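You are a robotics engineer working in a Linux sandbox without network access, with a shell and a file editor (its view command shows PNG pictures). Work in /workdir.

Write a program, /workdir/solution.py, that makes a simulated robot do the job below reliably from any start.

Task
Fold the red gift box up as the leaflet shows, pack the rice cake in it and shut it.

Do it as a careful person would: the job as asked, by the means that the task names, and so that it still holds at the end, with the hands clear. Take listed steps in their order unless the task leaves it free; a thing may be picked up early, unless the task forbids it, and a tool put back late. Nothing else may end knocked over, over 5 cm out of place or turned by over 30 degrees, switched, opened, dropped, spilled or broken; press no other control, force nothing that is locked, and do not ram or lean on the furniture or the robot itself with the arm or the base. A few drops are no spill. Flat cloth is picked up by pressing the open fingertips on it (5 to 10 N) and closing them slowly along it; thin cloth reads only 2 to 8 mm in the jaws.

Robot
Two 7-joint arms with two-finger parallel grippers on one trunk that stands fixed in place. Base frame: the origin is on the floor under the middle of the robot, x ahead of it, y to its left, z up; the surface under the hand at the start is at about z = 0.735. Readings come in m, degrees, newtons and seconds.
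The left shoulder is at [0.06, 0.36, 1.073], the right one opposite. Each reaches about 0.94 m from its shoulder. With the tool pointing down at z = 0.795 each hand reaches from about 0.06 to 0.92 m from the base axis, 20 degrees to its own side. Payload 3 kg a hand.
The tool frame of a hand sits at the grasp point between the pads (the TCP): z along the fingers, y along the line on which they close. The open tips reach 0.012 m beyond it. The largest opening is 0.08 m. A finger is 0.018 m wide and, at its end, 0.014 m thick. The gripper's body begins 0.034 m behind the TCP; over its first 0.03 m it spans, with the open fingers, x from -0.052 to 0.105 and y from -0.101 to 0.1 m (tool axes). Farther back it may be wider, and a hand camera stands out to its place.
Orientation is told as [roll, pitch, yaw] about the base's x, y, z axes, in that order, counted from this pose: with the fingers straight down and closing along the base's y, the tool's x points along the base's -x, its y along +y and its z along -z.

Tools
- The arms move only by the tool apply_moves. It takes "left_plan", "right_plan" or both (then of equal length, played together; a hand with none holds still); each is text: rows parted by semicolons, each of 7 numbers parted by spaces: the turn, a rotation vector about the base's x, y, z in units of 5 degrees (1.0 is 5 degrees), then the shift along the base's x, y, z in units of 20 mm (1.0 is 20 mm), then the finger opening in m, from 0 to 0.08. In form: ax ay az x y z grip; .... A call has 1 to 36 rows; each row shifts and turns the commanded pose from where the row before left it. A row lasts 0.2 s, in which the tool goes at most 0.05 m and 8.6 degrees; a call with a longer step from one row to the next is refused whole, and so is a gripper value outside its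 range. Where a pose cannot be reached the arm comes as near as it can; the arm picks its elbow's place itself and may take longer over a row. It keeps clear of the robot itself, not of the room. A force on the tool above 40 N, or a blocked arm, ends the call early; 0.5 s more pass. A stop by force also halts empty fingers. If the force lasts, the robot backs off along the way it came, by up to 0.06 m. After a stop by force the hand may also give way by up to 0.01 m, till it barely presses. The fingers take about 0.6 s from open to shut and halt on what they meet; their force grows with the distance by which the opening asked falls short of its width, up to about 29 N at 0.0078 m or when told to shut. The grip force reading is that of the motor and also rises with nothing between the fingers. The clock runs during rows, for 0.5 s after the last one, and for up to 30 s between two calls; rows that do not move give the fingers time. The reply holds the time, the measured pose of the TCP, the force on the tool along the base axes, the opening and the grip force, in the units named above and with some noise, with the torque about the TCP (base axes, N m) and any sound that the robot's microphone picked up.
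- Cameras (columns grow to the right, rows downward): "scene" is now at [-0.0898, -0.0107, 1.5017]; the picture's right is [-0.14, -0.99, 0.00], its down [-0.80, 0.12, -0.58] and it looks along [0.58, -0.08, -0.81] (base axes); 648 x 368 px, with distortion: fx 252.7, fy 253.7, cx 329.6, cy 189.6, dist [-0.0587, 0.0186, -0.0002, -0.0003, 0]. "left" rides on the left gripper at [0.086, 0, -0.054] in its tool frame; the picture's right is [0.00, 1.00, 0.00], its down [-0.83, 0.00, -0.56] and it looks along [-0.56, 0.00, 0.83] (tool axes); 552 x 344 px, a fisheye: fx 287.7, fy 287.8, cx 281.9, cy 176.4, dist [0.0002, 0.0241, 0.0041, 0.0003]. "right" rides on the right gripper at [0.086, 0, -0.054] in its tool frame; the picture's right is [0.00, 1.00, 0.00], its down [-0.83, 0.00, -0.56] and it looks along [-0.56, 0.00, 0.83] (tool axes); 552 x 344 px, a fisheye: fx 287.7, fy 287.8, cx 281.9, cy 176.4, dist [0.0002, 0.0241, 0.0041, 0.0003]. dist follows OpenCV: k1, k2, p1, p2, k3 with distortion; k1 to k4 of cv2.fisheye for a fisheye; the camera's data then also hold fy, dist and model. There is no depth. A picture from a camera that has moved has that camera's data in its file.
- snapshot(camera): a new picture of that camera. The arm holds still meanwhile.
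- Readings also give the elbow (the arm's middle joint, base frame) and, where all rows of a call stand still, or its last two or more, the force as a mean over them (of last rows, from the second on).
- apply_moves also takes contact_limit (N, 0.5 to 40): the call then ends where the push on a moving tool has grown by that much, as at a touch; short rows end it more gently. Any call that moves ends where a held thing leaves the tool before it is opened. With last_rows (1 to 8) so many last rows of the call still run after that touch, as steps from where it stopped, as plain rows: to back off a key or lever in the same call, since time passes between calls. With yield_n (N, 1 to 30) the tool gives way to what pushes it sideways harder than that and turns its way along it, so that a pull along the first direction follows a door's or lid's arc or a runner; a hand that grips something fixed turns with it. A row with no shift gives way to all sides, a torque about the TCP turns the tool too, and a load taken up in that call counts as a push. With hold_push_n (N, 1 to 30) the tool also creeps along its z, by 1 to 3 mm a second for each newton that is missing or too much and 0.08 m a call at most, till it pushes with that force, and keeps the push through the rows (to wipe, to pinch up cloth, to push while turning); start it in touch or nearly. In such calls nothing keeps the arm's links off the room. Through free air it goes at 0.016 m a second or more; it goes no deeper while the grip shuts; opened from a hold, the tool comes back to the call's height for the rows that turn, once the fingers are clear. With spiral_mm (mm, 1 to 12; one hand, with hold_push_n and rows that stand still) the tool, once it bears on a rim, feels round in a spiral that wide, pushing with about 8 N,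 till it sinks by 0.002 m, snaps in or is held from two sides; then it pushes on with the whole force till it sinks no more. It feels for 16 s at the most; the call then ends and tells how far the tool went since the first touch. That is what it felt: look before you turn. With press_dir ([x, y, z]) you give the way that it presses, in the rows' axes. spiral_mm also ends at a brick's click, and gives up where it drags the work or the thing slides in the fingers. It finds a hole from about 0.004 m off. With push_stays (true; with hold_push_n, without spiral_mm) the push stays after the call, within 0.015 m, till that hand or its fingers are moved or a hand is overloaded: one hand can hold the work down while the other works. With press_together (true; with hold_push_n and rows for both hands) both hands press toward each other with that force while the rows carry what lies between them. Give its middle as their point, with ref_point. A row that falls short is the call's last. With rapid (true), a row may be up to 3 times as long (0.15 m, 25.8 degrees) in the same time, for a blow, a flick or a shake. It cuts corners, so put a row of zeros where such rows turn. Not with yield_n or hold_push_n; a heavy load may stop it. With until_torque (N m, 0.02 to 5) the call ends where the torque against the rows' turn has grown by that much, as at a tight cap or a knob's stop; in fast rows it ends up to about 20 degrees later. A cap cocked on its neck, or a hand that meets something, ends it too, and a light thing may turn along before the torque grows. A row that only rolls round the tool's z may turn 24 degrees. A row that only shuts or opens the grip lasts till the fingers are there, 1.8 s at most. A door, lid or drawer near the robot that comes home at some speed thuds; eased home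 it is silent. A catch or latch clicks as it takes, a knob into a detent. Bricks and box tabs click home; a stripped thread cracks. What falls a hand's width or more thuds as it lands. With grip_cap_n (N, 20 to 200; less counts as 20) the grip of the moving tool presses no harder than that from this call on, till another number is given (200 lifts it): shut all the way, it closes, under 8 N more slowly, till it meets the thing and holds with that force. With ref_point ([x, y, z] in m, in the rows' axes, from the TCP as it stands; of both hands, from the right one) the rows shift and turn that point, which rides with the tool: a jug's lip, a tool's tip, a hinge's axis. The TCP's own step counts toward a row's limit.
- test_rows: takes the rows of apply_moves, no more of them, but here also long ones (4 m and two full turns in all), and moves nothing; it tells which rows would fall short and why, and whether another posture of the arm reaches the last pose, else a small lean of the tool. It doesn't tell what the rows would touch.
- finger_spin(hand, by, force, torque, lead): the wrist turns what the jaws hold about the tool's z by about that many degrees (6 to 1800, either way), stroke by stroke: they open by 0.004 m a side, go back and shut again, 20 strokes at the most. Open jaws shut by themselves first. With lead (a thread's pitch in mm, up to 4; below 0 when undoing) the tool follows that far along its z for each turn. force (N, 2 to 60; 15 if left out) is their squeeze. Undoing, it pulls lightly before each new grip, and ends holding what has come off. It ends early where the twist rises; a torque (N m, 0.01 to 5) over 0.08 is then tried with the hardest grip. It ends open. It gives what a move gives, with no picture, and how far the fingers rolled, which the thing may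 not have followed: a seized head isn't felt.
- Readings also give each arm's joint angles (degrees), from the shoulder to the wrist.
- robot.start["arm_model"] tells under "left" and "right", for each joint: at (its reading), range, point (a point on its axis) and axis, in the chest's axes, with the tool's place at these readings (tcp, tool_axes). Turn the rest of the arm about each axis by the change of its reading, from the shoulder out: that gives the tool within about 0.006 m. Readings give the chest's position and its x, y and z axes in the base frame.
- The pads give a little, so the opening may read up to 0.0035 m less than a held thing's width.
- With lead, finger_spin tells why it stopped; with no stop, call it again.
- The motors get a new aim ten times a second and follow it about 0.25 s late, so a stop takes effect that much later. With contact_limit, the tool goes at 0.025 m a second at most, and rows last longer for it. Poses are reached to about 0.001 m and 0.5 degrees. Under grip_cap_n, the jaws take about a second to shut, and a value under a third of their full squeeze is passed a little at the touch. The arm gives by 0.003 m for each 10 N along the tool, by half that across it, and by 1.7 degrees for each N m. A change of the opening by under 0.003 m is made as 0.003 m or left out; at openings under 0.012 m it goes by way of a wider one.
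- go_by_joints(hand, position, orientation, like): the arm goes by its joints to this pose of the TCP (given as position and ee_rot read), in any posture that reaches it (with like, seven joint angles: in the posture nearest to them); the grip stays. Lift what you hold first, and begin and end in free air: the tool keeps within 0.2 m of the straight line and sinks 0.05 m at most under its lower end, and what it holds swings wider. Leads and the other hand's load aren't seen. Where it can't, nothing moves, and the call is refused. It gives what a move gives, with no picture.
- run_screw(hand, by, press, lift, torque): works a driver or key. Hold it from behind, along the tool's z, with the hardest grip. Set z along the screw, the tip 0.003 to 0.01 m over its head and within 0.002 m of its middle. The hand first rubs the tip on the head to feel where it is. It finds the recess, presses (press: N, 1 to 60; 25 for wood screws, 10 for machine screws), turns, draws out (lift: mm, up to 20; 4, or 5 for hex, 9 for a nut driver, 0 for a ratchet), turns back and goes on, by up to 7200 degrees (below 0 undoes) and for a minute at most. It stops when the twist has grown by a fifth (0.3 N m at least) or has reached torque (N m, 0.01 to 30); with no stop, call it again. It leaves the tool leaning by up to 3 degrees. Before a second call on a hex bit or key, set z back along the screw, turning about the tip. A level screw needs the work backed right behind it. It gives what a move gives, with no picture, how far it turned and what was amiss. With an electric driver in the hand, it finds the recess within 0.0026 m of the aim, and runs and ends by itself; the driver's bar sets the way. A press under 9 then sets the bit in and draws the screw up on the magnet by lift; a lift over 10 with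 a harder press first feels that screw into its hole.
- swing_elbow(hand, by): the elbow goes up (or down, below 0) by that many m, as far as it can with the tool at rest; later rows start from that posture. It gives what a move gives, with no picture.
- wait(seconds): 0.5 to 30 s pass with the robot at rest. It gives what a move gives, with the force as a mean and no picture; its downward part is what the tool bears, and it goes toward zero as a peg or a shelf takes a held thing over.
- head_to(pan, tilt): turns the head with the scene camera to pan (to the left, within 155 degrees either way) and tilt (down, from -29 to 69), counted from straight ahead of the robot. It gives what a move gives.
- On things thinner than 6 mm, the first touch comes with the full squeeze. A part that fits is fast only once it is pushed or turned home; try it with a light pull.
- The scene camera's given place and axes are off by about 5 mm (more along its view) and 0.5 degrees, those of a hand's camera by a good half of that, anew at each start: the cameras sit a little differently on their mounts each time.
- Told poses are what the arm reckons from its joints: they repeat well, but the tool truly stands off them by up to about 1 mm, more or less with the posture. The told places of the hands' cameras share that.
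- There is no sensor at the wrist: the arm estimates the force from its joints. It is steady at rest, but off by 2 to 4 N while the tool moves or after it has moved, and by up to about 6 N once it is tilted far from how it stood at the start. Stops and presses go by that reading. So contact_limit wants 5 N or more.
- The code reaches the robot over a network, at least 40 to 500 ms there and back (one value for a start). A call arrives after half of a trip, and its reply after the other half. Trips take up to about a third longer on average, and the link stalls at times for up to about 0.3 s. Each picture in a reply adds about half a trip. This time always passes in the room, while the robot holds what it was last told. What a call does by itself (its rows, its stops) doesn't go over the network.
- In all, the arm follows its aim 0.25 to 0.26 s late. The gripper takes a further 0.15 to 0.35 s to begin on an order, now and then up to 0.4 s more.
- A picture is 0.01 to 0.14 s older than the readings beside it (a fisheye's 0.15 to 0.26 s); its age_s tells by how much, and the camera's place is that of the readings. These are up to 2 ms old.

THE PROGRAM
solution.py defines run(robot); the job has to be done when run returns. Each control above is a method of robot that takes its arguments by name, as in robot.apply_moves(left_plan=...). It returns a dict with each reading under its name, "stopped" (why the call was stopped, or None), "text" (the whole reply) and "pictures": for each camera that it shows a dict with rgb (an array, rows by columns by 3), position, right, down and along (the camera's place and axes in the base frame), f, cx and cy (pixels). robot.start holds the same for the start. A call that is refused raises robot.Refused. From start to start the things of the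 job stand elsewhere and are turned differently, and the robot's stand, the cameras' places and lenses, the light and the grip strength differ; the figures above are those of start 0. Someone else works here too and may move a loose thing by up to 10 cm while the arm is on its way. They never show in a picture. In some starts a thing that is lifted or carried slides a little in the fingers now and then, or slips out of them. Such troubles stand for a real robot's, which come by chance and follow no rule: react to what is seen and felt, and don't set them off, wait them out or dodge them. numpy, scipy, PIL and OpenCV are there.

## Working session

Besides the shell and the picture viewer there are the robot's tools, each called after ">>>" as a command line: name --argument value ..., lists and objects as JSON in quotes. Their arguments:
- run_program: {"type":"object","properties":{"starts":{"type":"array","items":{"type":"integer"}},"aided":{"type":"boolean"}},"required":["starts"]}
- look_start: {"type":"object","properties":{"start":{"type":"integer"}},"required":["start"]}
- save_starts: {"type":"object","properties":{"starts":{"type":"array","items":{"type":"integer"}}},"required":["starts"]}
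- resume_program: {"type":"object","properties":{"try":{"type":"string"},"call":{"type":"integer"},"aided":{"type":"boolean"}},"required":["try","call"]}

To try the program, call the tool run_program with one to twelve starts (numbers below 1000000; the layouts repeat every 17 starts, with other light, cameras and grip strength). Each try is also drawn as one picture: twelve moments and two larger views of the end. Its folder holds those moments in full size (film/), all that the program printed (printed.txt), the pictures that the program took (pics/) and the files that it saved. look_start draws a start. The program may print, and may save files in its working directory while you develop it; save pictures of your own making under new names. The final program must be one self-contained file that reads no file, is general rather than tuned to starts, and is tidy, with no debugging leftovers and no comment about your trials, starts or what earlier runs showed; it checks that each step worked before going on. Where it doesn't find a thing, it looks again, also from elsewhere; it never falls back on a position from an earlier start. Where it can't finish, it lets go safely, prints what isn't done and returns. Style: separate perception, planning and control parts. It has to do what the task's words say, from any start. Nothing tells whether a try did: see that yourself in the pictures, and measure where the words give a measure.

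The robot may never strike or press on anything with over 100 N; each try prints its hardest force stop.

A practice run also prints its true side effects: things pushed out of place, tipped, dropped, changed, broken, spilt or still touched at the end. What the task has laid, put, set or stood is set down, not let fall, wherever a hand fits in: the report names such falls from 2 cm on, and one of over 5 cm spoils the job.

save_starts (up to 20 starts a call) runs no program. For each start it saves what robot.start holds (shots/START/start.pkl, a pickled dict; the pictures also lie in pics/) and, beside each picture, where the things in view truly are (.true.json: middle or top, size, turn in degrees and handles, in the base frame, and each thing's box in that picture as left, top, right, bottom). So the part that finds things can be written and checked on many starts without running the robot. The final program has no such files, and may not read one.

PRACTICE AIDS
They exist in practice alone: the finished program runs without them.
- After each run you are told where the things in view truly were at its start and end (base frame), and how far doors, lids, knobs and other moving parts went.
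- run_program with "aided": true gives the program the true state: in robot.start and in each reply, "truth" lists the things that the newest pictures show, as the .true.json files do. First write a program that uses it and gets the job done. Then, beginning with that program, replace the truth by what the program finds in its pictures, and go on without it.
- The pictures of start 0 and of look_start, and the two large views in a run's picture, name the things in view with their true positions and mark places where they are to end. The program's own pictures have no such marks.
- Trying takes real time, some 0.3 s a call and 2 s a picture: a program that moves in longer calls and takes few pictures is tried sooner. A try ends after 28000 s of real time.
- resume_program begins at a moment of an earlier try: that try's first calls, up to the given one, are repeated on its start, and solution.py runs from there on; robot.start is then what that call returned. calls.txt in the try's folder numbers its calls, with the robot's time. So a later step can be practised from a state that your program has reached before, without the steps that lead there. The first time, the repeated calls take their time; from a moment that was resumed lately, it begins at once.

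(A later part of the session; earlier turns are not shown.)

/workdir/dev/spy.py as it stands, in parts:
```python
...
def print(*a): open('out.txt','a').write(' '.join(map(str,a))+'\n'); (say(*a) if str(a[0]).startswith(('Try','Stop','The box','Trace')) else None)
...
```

```bash
cd /workdir; cat > dev/x8.py <<'EOF'
import json,glob,sys,numpy as np
rows=[]
for run in sorted(sum([glob.glob('/workdir/runs/'+p) for p in sys.argv[1:]],[])):
    try: L=[json.loads(l) for l in open(run+'/log.jsonl')]
    except Exception: continue
    o=[]; over=0; n=0
    for h in ('left','right'):
        G=np.array([r[h+'_finger_gap']*1000 for r in L if h+'_finger_gap' in r]); F=np.array([r[h+'_grip_force'] for r in L if h+'_finger_gap' in r])
        U=np.unique(G.round(1)); q=np.arange(.15,.9,.0005); sc=np.abs(np.exp(2j*np.pi*U[:,None]/q).mean(0)); sc[np.abs(q-.1*np.round(q/.1))<0]=0
        k=sc.argmax(); ask=None; E=[]; FF=[]; GM=[]
        for r in L:
            p=r.get('args',{}).get(h+'_plan')
            if p and r['call']=='apply_moves':
                ask=float(p.split()[-1])*1000
                if ask>20 and not r['stopped'] and abs(ask-34.2)>.1: E.append(r[h+'_finger_gap']*1000-ask); FF.append(r[h+'_grip_force'])
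                if ask==0 and 1.5<r[h+'_finger_gap']*1000<5: GM.append(r[h+'_grip_force'])
        E=np.array(E); e=E[np.abs(E)<1.5]
        o.append('q%.2f(%.1f) e%+.2f±%.2f min%.1f f%.1f gm%.0f'%(q[k],sc[k],np.median(e),e.std(),E.min(),np.mean(np.minimum(FF,1)),np.median(GM or [0])))
    s=int(run.split('start')[1]); print('%3d%s'%(s,'*' if s in(14,116,214,217,219) else ' '),' | '.join(o))
EOF
python3 dev/x8.py '036*' '046*' '053*'
```

```text
  0  q0.26(0.9) e-0.10±0.16 min-0.1 f0.1 gm0 | q0.26(0.9) e-0.30±0.14 min-0.6 f0.0 gm0
 10  q0.49(0.4) e+0.00±0.30 min-0.5 f0.1 gm20 | q0.39(0.5) e+0.00±0.20 min-0.5 f0.2 gm20
 11  q0.20(1.0) e+0.00±0.32 min-0.4 f0.2 gm35 | q0.20(1.0) e+0.00±0.21 min-0.4 f0.1 gm35
 12  q0.38(0.9) e-0.10±0.22 min-0.5 f0.2 gm40 | q0.38(0.9) e+0.00±0.24 min-0.5 f0.1 gm40
 13  q0.20(0.5) e+0.00±0.28 min-0.4 f0.1 gm39 | q0.21(0.5) e-0.20±0.27 min-0.6 f0.2 gm39
 14* q0.19(0.8) e+0.00±0.36 min-1.4 f0.1 gm38 | q0.19(0.7) e+0.00±0.27 min-1.8 f0.1 gm38
 15  q0.80(1.0) e-0.30±0.15 min-0.3 f0.1 gm0 | q0.20(1.0) e+0.20±0.10 min0.0 f0.1 gm0
  2  q0.16(0.8) e-0.10±0.18 min-0.5 f0.2 gm41 | q0.16(0.8) e-0.10±0.25 min-0.7 f0.2 gm41
  4  q0.27(0.8) e+0.00±0.32 min-1.0 f0.1 gm43 | q0.27(0.8) e+0.00±0.33 min-1.6 f0.2 gm43
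  6  q0.16(0.8) e-0.10±0.26 min-0.5 f0.2 gm31 | q0.26(0.8) e-0.20±0.22 min-0.5 f0.2 gm31
  7  q0.26(0.8) e+0.40±0.19 min-0.1 f0.1 gm0 | q0.22(0.9) e+0.00±0.15 min-0.2 f0.1 gm0
  9  q0.25(0.8) e+0.00±0.36 min-0.8 f0.2 gm29 | q0.25(0.8) e+0.00±0.21 min-0.5 f0.1 gm29
102  q0.33(0.8) e-0.10±0.24 min-0.4 f0.2 gm44 | q0.33(0.8) e-0.10±0.18 min-1.6 f0.2 gm44
103  q0.16(0.9) e-0.10±0.29 min-0.8 f0.2 gm42 | q0.28(0.8) e-0.10±0.16 min-0.3 f0.2 gm42
105  q0.29(0.5) e+0.00±0.25 min-0.5 f0.1 gm40 | q0.71(0.5) e-0.10±0.24 min-0.4 f0.2 gm40
106  q0.27(0.8) e+0.10±0.32 min-0.5 f0.1 gm21 | q0.27(0.8) e+0.00±0.20 min-0.3 f0.2 gm21
107  q0.31(0.9) e-0.10±0.22 min-1.1 f0.1 gm34 | q0.31(0.9) e+0.00±0.32 min-0.3 f0.1 gm34
109  q0.32(0.9) e+0.00±0.34 min-1.3 f0.1 gm29 | q0.32(0.8) e-0.10±0.38 min-0.3 f0.2 gm29
110  q0.39(0.9) e+0.00±0.44 min-0.6 f0.2 gm26 | q0.39(0.9) e+0.10±0.32 min-0.4 f0.1 gm26
112  q0.29(0.8) e-0.10±0.28 min-0.5 f0.1 gm22 | q0.29(0.9) e+0.00±0.16 min-0.6 f0.1 gm22
114  q0.29(0.5) e-0.10±0.33 min-0.4 f0.2 gm26 | q0.51(0.5) e+0.00±0.32 min-0.6 f0.1 gm26
116* q0.20(0.4) e-0.10±0.28 min-1.0 f0.1 gm30 | q0.80(0.6) e+0.20±0.40 min-0.3 f0.1 gm30
117  q0.19(0.8) e+0.00±0.36 min-0.8 f0.2 gm27 | q0.19(0.6) e-0.20±0.30 min-1.6 f0.2 gm27
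118  q0.56(0.5) e+0.00±0.30 min-0.5 f0.2 gm35 | q0.84(0.5) e+0.10±0.27 min-0.2 f0.2 gm35
204  q0.25(0.4) e+0.00±0.26 min-0.4 f0.1 gm22 | q0.19(0.6) e+0.05±0.33 min-0.5 f0.2 gm22
206  q0.18(0.5) e+0.00±0.30 min-0.4 f0.2 gm23 | q0.18(0.5) e+0.00±0.17 min-0.2 f0.2 gm23
207  q0.19(1.0) e+0.10±0.05 min0.0 f0.1 gm0 | q0.29(1.0) e-0.30±0.11 min-0.3 f0.0 gm0
209  q0.37(0.9) e-0.10±0.23 min-0.4 f0.1 gm35 | q0.37(0.9) e-0.10±0.31 min-1.4 f0.2 gm35
210  q0.20(1.0) e+0.00±0.28 min-0.6 f0.2 gm24 | q0.20(1.0) e+0.00±0.29 min-0.4 f0.1 gm25
211  q0.35(0.8) e+0.00±0.28 min-0.5 f0.2 gm25 | q0.35(0.8) e-0.10±0.33 min-1.3 f0.1 gm25
213  q0.36(0.9) e+0.00±0.20 min-0.4 f0.1 gm41 | q0.36(0.9) e+0.00±0.12 min-1.7 f0.1 gm41
214* q0.35(0.9) e+0.15±0.16 min-0.1 f0.1 gm0 | q0.15(1.0) e-0.10±0.00 min-0.1 f0.1 gm0
215  q0.43(0.4) e+0.10±0.25 min-0.4 f0.2 gm30 | q0.35(0.4) e-0.10±0.18 min-0.1 f0.2 gm30
217* q0.21(0.7) e-0.10±0.28 min-1.0 f0.1 gm42 | q0.21(0.7) e-0.10±0.17 min-0.6 f0.1 gm42
218  q0.29(0.9) e+0.00±0.26 min-0.6 f0.2 gm29 | q0.29(0.9) e+0.10±0.28 min-0.2 f0.2 gm29
219* q0.17(0.6) e+0.00±0.31 min-0.6 f0.1 gm34 | q0.58(0.6) e-0.15±0.36 min-0.2 f0.1 gm34
```

```bash
cd /workdir; ls; ls runs | tail -30; wc -l src/*.py; cat src/a_control.py
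```

```text
__pycache__
dev
pics
runs
shots
solution.py
src
start0
052_start116
053_start204
053_start206
053_start207
053_start209
053_start210
053_start211
053_start213
053_start214
053_start215
053_start217
053_start218
053_start219
054_start105
054_start116
054_start14
054_start209
054_start210
054_start211
054_start214
054_start217
054_start219
055_start219
056_start219
057_start219
058_start116
058_start214
058_start219
059_start210
060_start210
  370 src/a_control.py
  491 src/b_perception.py
  596 src/c_plan.py
  513 src/d_job.py
 1970 total
"""Fold the gift box as its leaflet shows, pack the rice cake and shut the lid.

Lengths are in mm and angles in degrees unless they go to the robot. Work is planned in the box
frame: origin on the board under the middle of the box floor, u toward the lid, v to the left, z up.
"""
import contextlib
import re
from collections import namedtuple

import cv2
import numpy as np
from scipy import ndimage
from scipy.spatial.transform import Rotation

HANDS = ("left", "right")
FINGERS_DOWN = np.diag([-1.0, 1.0, -1.0])
TIP = 12.2  # how far the fingertips reach beyond the TCP

Pose = namedtuple("Pose", "point axes gap")


class Trouble(Exception):
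    """A step did not go as planned."""


def turn(axis, angle):
    return Rotation.from_euler(axis, angle, degrees=True).as_matrix()


def cos_sin(angle):
    return np.cos(np.radians(angle)), np.sin(np.radians(angle))


def steps(start, end, size=12):
    return np.linspace(start, end, int(np.ceil(abs(end - start) / size)) + 1)


def angle_between(axes, other):
    return np.degrees(np.arccos(np.clip((np.trace(axes @ other.T) - 1) / 2, -1, 1)))


class Frame:
    """A level frame on the board. Mirrored, it swaps left and right, hands included."""

    def __init__(self, origin, yaw, side=1):
        self.origin, self.yaw, self.side = np.array(origin, float), yaw, side
        self.flip = np.diag([1.0, side, 1.0])
        self.axes = turn("z", yaw) @ self.flip

    def mirrored(self, side=-1):
        return Frame(self.origin, self.yaw, self.side * side)

    def moved(self, u=0.0, v=0.0, z=0.0, yaw=0.0):
        return Frame(self.to_base((u, v, z)), self.yaw + self.side * yaw, self.side)

    def to_base(self, points):
        return np.asarray(points, float) @ self.axes.T + self.origin

    def from_base(self, points):
        return (np.asarray(points, float) - self.origin) @ self.axes

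    def hand(self, name):
        return name if self.side > 0 else HANDS[name == "left"]

    def pose_to_base(self, pose):
        return Pose(self.to_base(pose.point), self.axes @ pose.axes @ self.flip, pose.gap)

    def pose_from_base(self, pose):
        return Pose(self.from_base(pose.point), self.axes.T @ pose.axes @ self.flip, pose.gap)


# ---------------------------------------------------------------------------------------------
# Control
# ---------------------------------------------------------------------------------------------

FAST, BRISK, FOLD, SLOW = 45, 22, 10, 4  # mm a row
ROW_TURN, CALL_ROWS = 8.3, 36

Beat = namedtuple("Beat", "step rows ways free")


def beat(step=FAST, rows=1, **ways):
    """One stretch that both hands play together; each way is a pose or a list of poses."""
    return Beat(step, rows, {hand: [way] if isinstance(way, Pose) else list(way) for hand, way in ways.items()}, False)


def fly(**ways):
    """A first beat through free air, on which an arm may take up another posture."""
    return beat(**ways)._replace(free=True)


def tilt_and_twist(axes):
    rotation = Rotation.from_matrix(axes @ FINGERS_DOWN)
    _, _, z, w = rotation.as_quat()
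    twist = (2 * np.arctan2(z, w) + np.pi) % (2 * np.pi) - np.pi
    return np.append((rotation * Rotation.from_euler("z", -twist)).as_rotvec()[:2], twist)


def blend(start, end, share):
    """A pose between two others; the hand never twists the far way round, where the wrist's range ends."""
    x, y, twist = (1 - share) * tilt_and_twist(start.axes) + share * tilt_and_twist(end.axes)
    axes = (Rotation.from_rotvec([x, y, 0]) * Rotation.from_euler("z", twist)).as_matrix() @ FINGERS_DOWN
    return Pose(start.point + share * (end.point - start.point), axes, end.gap)


def refined(way):
    return [way[0]] + [blend(a, b, share) for a, b in zip(way, way[1:])
                       for share in np.linspace(0, 1, 2 + int(angle_between(a.axes, b.axes) / 20))[1:]]


def rows_along(way, step):
    """How many rows it takes to reach each pose of a way from its first."""
    legs = [max(np.linalg.norm(b.point - a.point) / step, angle_between(a.axes, b.axes) / ROW_TURN, 1e-6)
            for a, b in zip(way, way[1:])]
    return np.concatenate([[0], np.cumsum(legs)])


def sample(way, marks, count):
    poses = []
    for mark in np.linspace(0, marks[-1], count + 1)[1:]:
        leg = min(np.searchsorted(marks, mark - 1e-9), len(way) - 1)
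        poses.append(blend(way[leg - 1], way[leg], (mark - marks[leg - 1]) / (marks[leg] - marks[leg - 1])))
    return poses


def row_text(start, end):
    swing = Rotation.from_matrix(end.axes @ start.axes.T).as_rotvec(degrees=True)
    numbers = [*swing / 5, *(end.point - start.point) / 20, end.gap / 1000]
    return " ".join(f"{number:.5f}" for number in numbers)


class Arm:
    """Kinematics of one arm, for many postures at once."""

    def __init__(self, start, hand):
        model, chest = start["arm_model"][hand], np.array(start["chest position"])
        to_base = np.array(start["chest axes"]).T
        self.home, self.limits = np.radians(model["at"]), np.radians(model["range"]).T
        self.points = (np.array(model["point"]) @ to_base.T + chest) * 1000
        self.axes = np.array(model["axis"]) @ to_base.T
        self.axes /= np.linalg.norm(self.axes, axis=1, keepdims=True)
        self.tcp = (to_base @ model["tcp"] + chest) * 1000
        self.tool = to_base @ np.array(model["tool_axes"]).T
        self.outward = 1 if hand == "left" else -1

    def forward(self, joints):
        """The joints' points and axes, the TCP and the tool's axes."""
        swing, shift = np.eye(3) + np.zeros((len(joints), 3, 3)), np.zeros((len(joints), 3))
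        points, axes = [], []
        for point, axis, angle in zip(self.points, self.axes, (joints - self.home).T):
            points.append(swing @ point + shift)
            axes.append(swing @ axis)
            swing = swing @ Rotation.from_rotvec(angle[:, None] * axis).as_matrix()
            shift = points[-1] - swing @ point
        return np.stack(points, 1), np.stack(axes, 1), swing @ self.tcp + shift, swing @ self.tool

    def reach(self, pose, joints, rounds, plane=None):
        """Least-motion steps toward the pose, as the controller takes them; a plane's normal also places the elbow."""
        for _ in range(rounds):
            points, axes, tcp, tool = self.forward(joints)
            error = np.hstack([(pose.point - tcp) / 300,
                               Rotation.from_matrix(pose.axes @ tool.transpose(0, 2, 1)).as_rotvec()])
            rates = np.dstack([np.cross(axes, tcp[:, None] - points) / 300, axes])
            if plane is not None:
                lift = np.einsum("njk,nk->nj", np.cross(axes, points[:, 3:4] - points), plane) * (np.arange(7) < 3)
                error = np.column_stack([error, np.einsum("nk,nk->n", points[:, 0] - points[:, 3], plane) / 300])
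                rates = np.dstack([rates, lift / 300])
            gram = rates.transpose(0, 2, 1) @ rates + 1e-4 * np.eye(error.shape[1])
            step = (rates @ np.linalg.solve(gram, error[..., None]))[..., 0]
            joints = joints + step / np.maximum(1, np.abs(step).max(1, keepdims=True) / 0.3)
        return joints, np.linalg.norm(error, axis=1)

    def swivel_axes(self, wrist):
        """The outward and upward directions across the line from the shoulder to the wrist."""
        along = wrist - self.points[0]
        level = np.cross([0, 0, 1], along)
        up = np.cross(along, level)
        level, up = (axis / np.linalg.norm(axis, axis=-1, keepdims=True) for axis in (level, up))
        return self.outward * level, up

    def swivel(self, joints):
        """How far the elbow is swung outward from upright."""
        points = self.forward(joints)[0]
        out, up = (((points[:, 3] - points[:, 0]) * axis).sum(1) for axis in self.swivel_axes(points[:, 4]))
        return np.degrees(np.arctan2(out, up))

    def swung(self, pose, joints, swivel):
        """The postures with the tool still at the pose and the elbow swung to the given angles, which must be near."""
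        out, up = self.swivel_axes(self.forward(joints)[0][:, 4])
        c, s = cos_sin(np.reshape(swivel, (-1, 1)))
        return self.reach(pose, joints, 4, c * out - s * up)[0]

    def swings(self, pose, joints):
        """For each posture, itself and those that the elbow swings to without meeting a limit or flipping the wrist."""
        found = [joints]
        for step in (-10, 10):
            now = joints
            for _ in range(7):
                swivel = self.swivel(now) + step
                then = self.swung(pose, now, swivel)
                free = (self.room(then) > np.minimum(0.5, self.room(now))) & (np.abs(then - now).max(1) < 0.5)
                useful = np.abs(swivel - 55) < np.maximum(40, np.abs(swivel - step - 55))
                now = np.where((free & useful)[:, None], then, now)
                found.append(now)
        return np.stack(found, 1)

    def elbow_out(self, pose):
        """A posture for the pose from which the elbow can be swung without passing over the shoulder."""
        heading = -self.outward * np.degrees(np.arctan2(*(pose.point - self.points[0])[1::-1]))
        joints = self.reach(pose, np.radians([[heading - 60, 45, 80, 130, -45, 65, 0]]), 30)[0]
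        for swivel in steps(self.swivel(joints)[0], 20):
            joints = self.swung(pose, joints, swivel)
        joints[:, 6] = (joints[:, 6] - self.limits[0, 6]) % (2 * np.pi) + self.limits[0, 6]
        return joints

    def stretch(self, pose):
        """How far the wrist is from the shoulder, as a share of what the arm reaches with ease."""
        return np.linalg.norm(pose.point - 220 * pose.axes[:, 2] - self.points[0]) / 770

    def room(self, joints):
        """The least distance of a joint from its limit, or of the wrist from lying straight, in tens of degrees."""
        low, high = self.limits
        return np.degrees(np.minimum(np.minimum(joints - low, high - joints).min(1), joints[:, 5])) / 10

    def follow(self, joints, poses):
        """Where each posture ends after the poses, and its ease on the way: from 1 on, all joints have room."""
        ease = np.full(len(joints), np.inf)
        for pose in poses:
            before, (joints, error) = joints, self.reach(pose, joints, 3)
            stride = np.degrees(np.abs(joints - before)).max(1)
            ease = np.min([ease, self.room(joints), 3 - error / 0.004, 3.2 - stride / 10, self.swivel(joints) / 12], 0)
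        return joints, ease


class Arms:
    """Plays planned beats on the robot and keeps track of where both hands were sent."""

    def __init__(self, robot):
        self.robot, self.reply = robot, robot.start
        self.arm = {hand: Arm(robot.start, hand) for hand in HANDS}
        self.aim = {hand: self.measured(hand) for hand in HANDS}
        self.heard = ""

    def call(self, control, **arguments):
        try:
            self.reply = {**self.reply, **getattr(self.robot, control)(**arguments)}
        except self.robot.Refused as refusal:
            raise Trouble(str(refusal)) from refusal
        self.heard += self.reply["text"].partition("heard:")[2]
        return self.reply

    def measured(self, hand):
        axes = Rotation.from_euler("xyz", self.reply[hand + "_ee_rot"], degrees=True).as_matrix() @ FINGERS_DOWN
        return Pose(np.array(self.reply[hand + "_position"]) * 1000, axes, float(np.clip(self.gap(hand), 0, 80)))

    def gap(self, hand):
        return self.reply[hand + "_finger_gap"] * 1000

    def grip(self, hand):
        return self.reply[hand + "_grip_force"]

    def pinches(self, hand):
        """Whether the jaws, told to shut, have card between them."""
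        return self.aim[hand].gap == 0 and 1.5 < self.gap(hand) < 13

    def force(self, hand):
        return np.array(self.reply[hand + "_force"])

    def joints(self, hand):
        return np.radians([self.reply[hand + "_joint angles"]])

    def aimed(self, frame):
        return {hand: frame.pose_from_base(self.aim[frame.hand(hand)]) for hand in HANDS}

    def settle(self, hand):
        """Takes the pose of an unloaded hand as its aim, since the controller's aim drifts at stops and releases."""
        if np.linalg.norm(self.force(hand)) < 7:
            self.aim[hand] = self.measured(hand)._replace(gap=self.aim[hand].gap)

    def tracks(self, frame, beats):
        """The pose of each hand after every row, beginning with the one it starts from."""
        tracks = {hand: [self.aim[hand]] for hand in HANDS}
        for step, least, ways, _ in beats:
            ways = {frame.hand(hand): refined([tracks[frame.hand(hand)][-1], *map(frame.pose_to_base, way)])
                    for hand, way in ways.items()}
            marks = {hand: rows_along(way, step) for hand, way in ways.items()}
            count = max([least] + [int(np.ceil(mark[-1] - 0.01)) for mark in marks.values()])
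            for hand, track in tracks.items():
                track += sample(ways[hand], marks[hand], count) if hand in ways else [track[-1]] * count
        return tracks

    def play(self, frame, beats, later=(), **options):
        """Later beats are not played, but the elbows are placed to suit them too."""
        free = beats[0].free
        flight = len(self.tracks(frame, beats[:1])["left"]) if free and len(beats) + len(later) > 1 else 0
        hands = {frame.hand(hand) for each in (*beats, *later) for hand in each.ways}
        tracks = self.tracks(frame, [*beats, *later])
        whole = all([self.place_elbow(hand, tracks[hand], 1 if free else 0.3, flight) for hand in sorted(hands)])
        for hand in map(frame.hand, beats[0].ways if free else ()):
            self.settle(hand)
        self.send(self.tracks(frame, beats if whole else beats[:1]), options)
        if not whole:
            tracks = self.tracks(frame, [*beats[1:], *later])
            for hand in sorted(hands):
                self.place_elbow(hand, tracks[hand], 1, 0)
            self.send(self.tracks(frame, beats[1:]), options)

    def place_elbow(self, hand, track, enough, flight):
        """Swings the elbow, with the tool at rest, to where the arm follows the track best.

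        Tells whether that will do, or another swing is due after the first poses of the track, the flight.
        """
        arm, joints = self.arm[hand], self.joints(hand)
        if track[-1] is track[0] or arm.swivel(joints)[0] < 4 or arm.follow(joints, track[1:])[1][0] >= enough:
            return True
        postures = arm.swings(track[0], joints)[0]
        ease, whole = arm.follow(postures, track)[1], True
        if flight and ease.max() < 1:
            landed, first = arm.follow(postures, track[:flight])
            second = arm.follow(arm.swings(track[flight - 1], landed).reshape(-1, 7), track[flight - 1:])[1]
            in_two = np.minimum(first, second.reshape(len(postures), -1).max(1))
            if in_two.max() > ease.max() + 0.2:
                ease, whole = in_two, False
        rise = arm.forward(postures)[0][:, 3, 2] - arm.forward(joints)[0][0, 3, 2]
        best = np.argmax(np.minimum(ease, 1.8) + 0.2 * (np.abs(rise) < 1) - arm.swivel(postures) / 400)
        if abs(rise[best]) >= 1:
            self.call("swing_elbow", hand=hand, by=float(rise[best]) / 1000)
            self.settle(hand)
        return whole

    def send(self, tracks, options):
        """Sends the tracks as rows.

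        Card that gives way in the jaws is reported as a thing lost, and a hand that presses may be stopped by a jolt:
        the rows go on after the first kind of stop, and twice after the second.
        """
        jolts = 0
        while len(tracks["left"]) > 1:
            parts = {hand: track[:CALL_ROWS + 1] for hand, track in tracks.items()}
            moving = [hand for hand, part in parts.items() if part[-1] is not part[0]] or HANDS
            plans = {hand + "_plan": ";".join(map(row_text, parts[hand], parts[hand][1:])) for hand in moving}
            self.call("apply_moves", **plans, **options)
            stop = self.reply["stopped"] or ""
            self.aim = {hand: part[-1] for hand, part in parts.items()}
            if not stop and "out of reach" not in self.reply["text"]:
                tracks = {hand: track[CALL_ROWS:] for hand, track in tracks.items()}
                continue
            rows = min([len(parts["left"]) - 1] + [int(row) for row in re.findall(r"row (\d+)", stop)])
            for hand in HANDS if stop else moving:
                self.aim[hand] = self.measured(hand)._replace(gap=parts[hand][rows].gap)
            jolts += "held thing left" not in stop
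            if not stop or jolts > 2 or "contact_limit" in options:
                raise Trouble(stop or "a hand fell short")
            tracks = self.rest_of(tracks, rows, moving)

    def rest_of(self, tracks, rows, moving):
        """The tracks from where the hands were stopped, which may be a little before the end of so many rows."""
        def distance(row):
            return sum(np.linalg.norm(tracks[hand][row].point - self.aim[hand].point) for hand in moving).round()
        reached = min(range(rows, 0, -1), key=distance)
        return {hand: [self.aim[hand], *(blend(self.aim[hand], track[reached], share) for share in (1 / 3, 2 / 3)),
                       *track[reached:]] for hand, track in tracks.items()}

    def spread_elbows(self):
        """Brings both elbows outward, where the arms keep clear of each other; the hands end where they are."""
        for hand, pose in self.aim.items():
            angles = Rotation.from_matrix(pose.axes @ FINGERS_DOWN).as_euler("xyz", degrees=True)
            with contextlib.suppress(Trouble):
                self.call("go_by_joints", hand=hand, position=list(pose.point / 1000), orientation=list(angles),
                          like=list(np.degrees(self.arm[hand].elbow_out(pose)[0])))
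```

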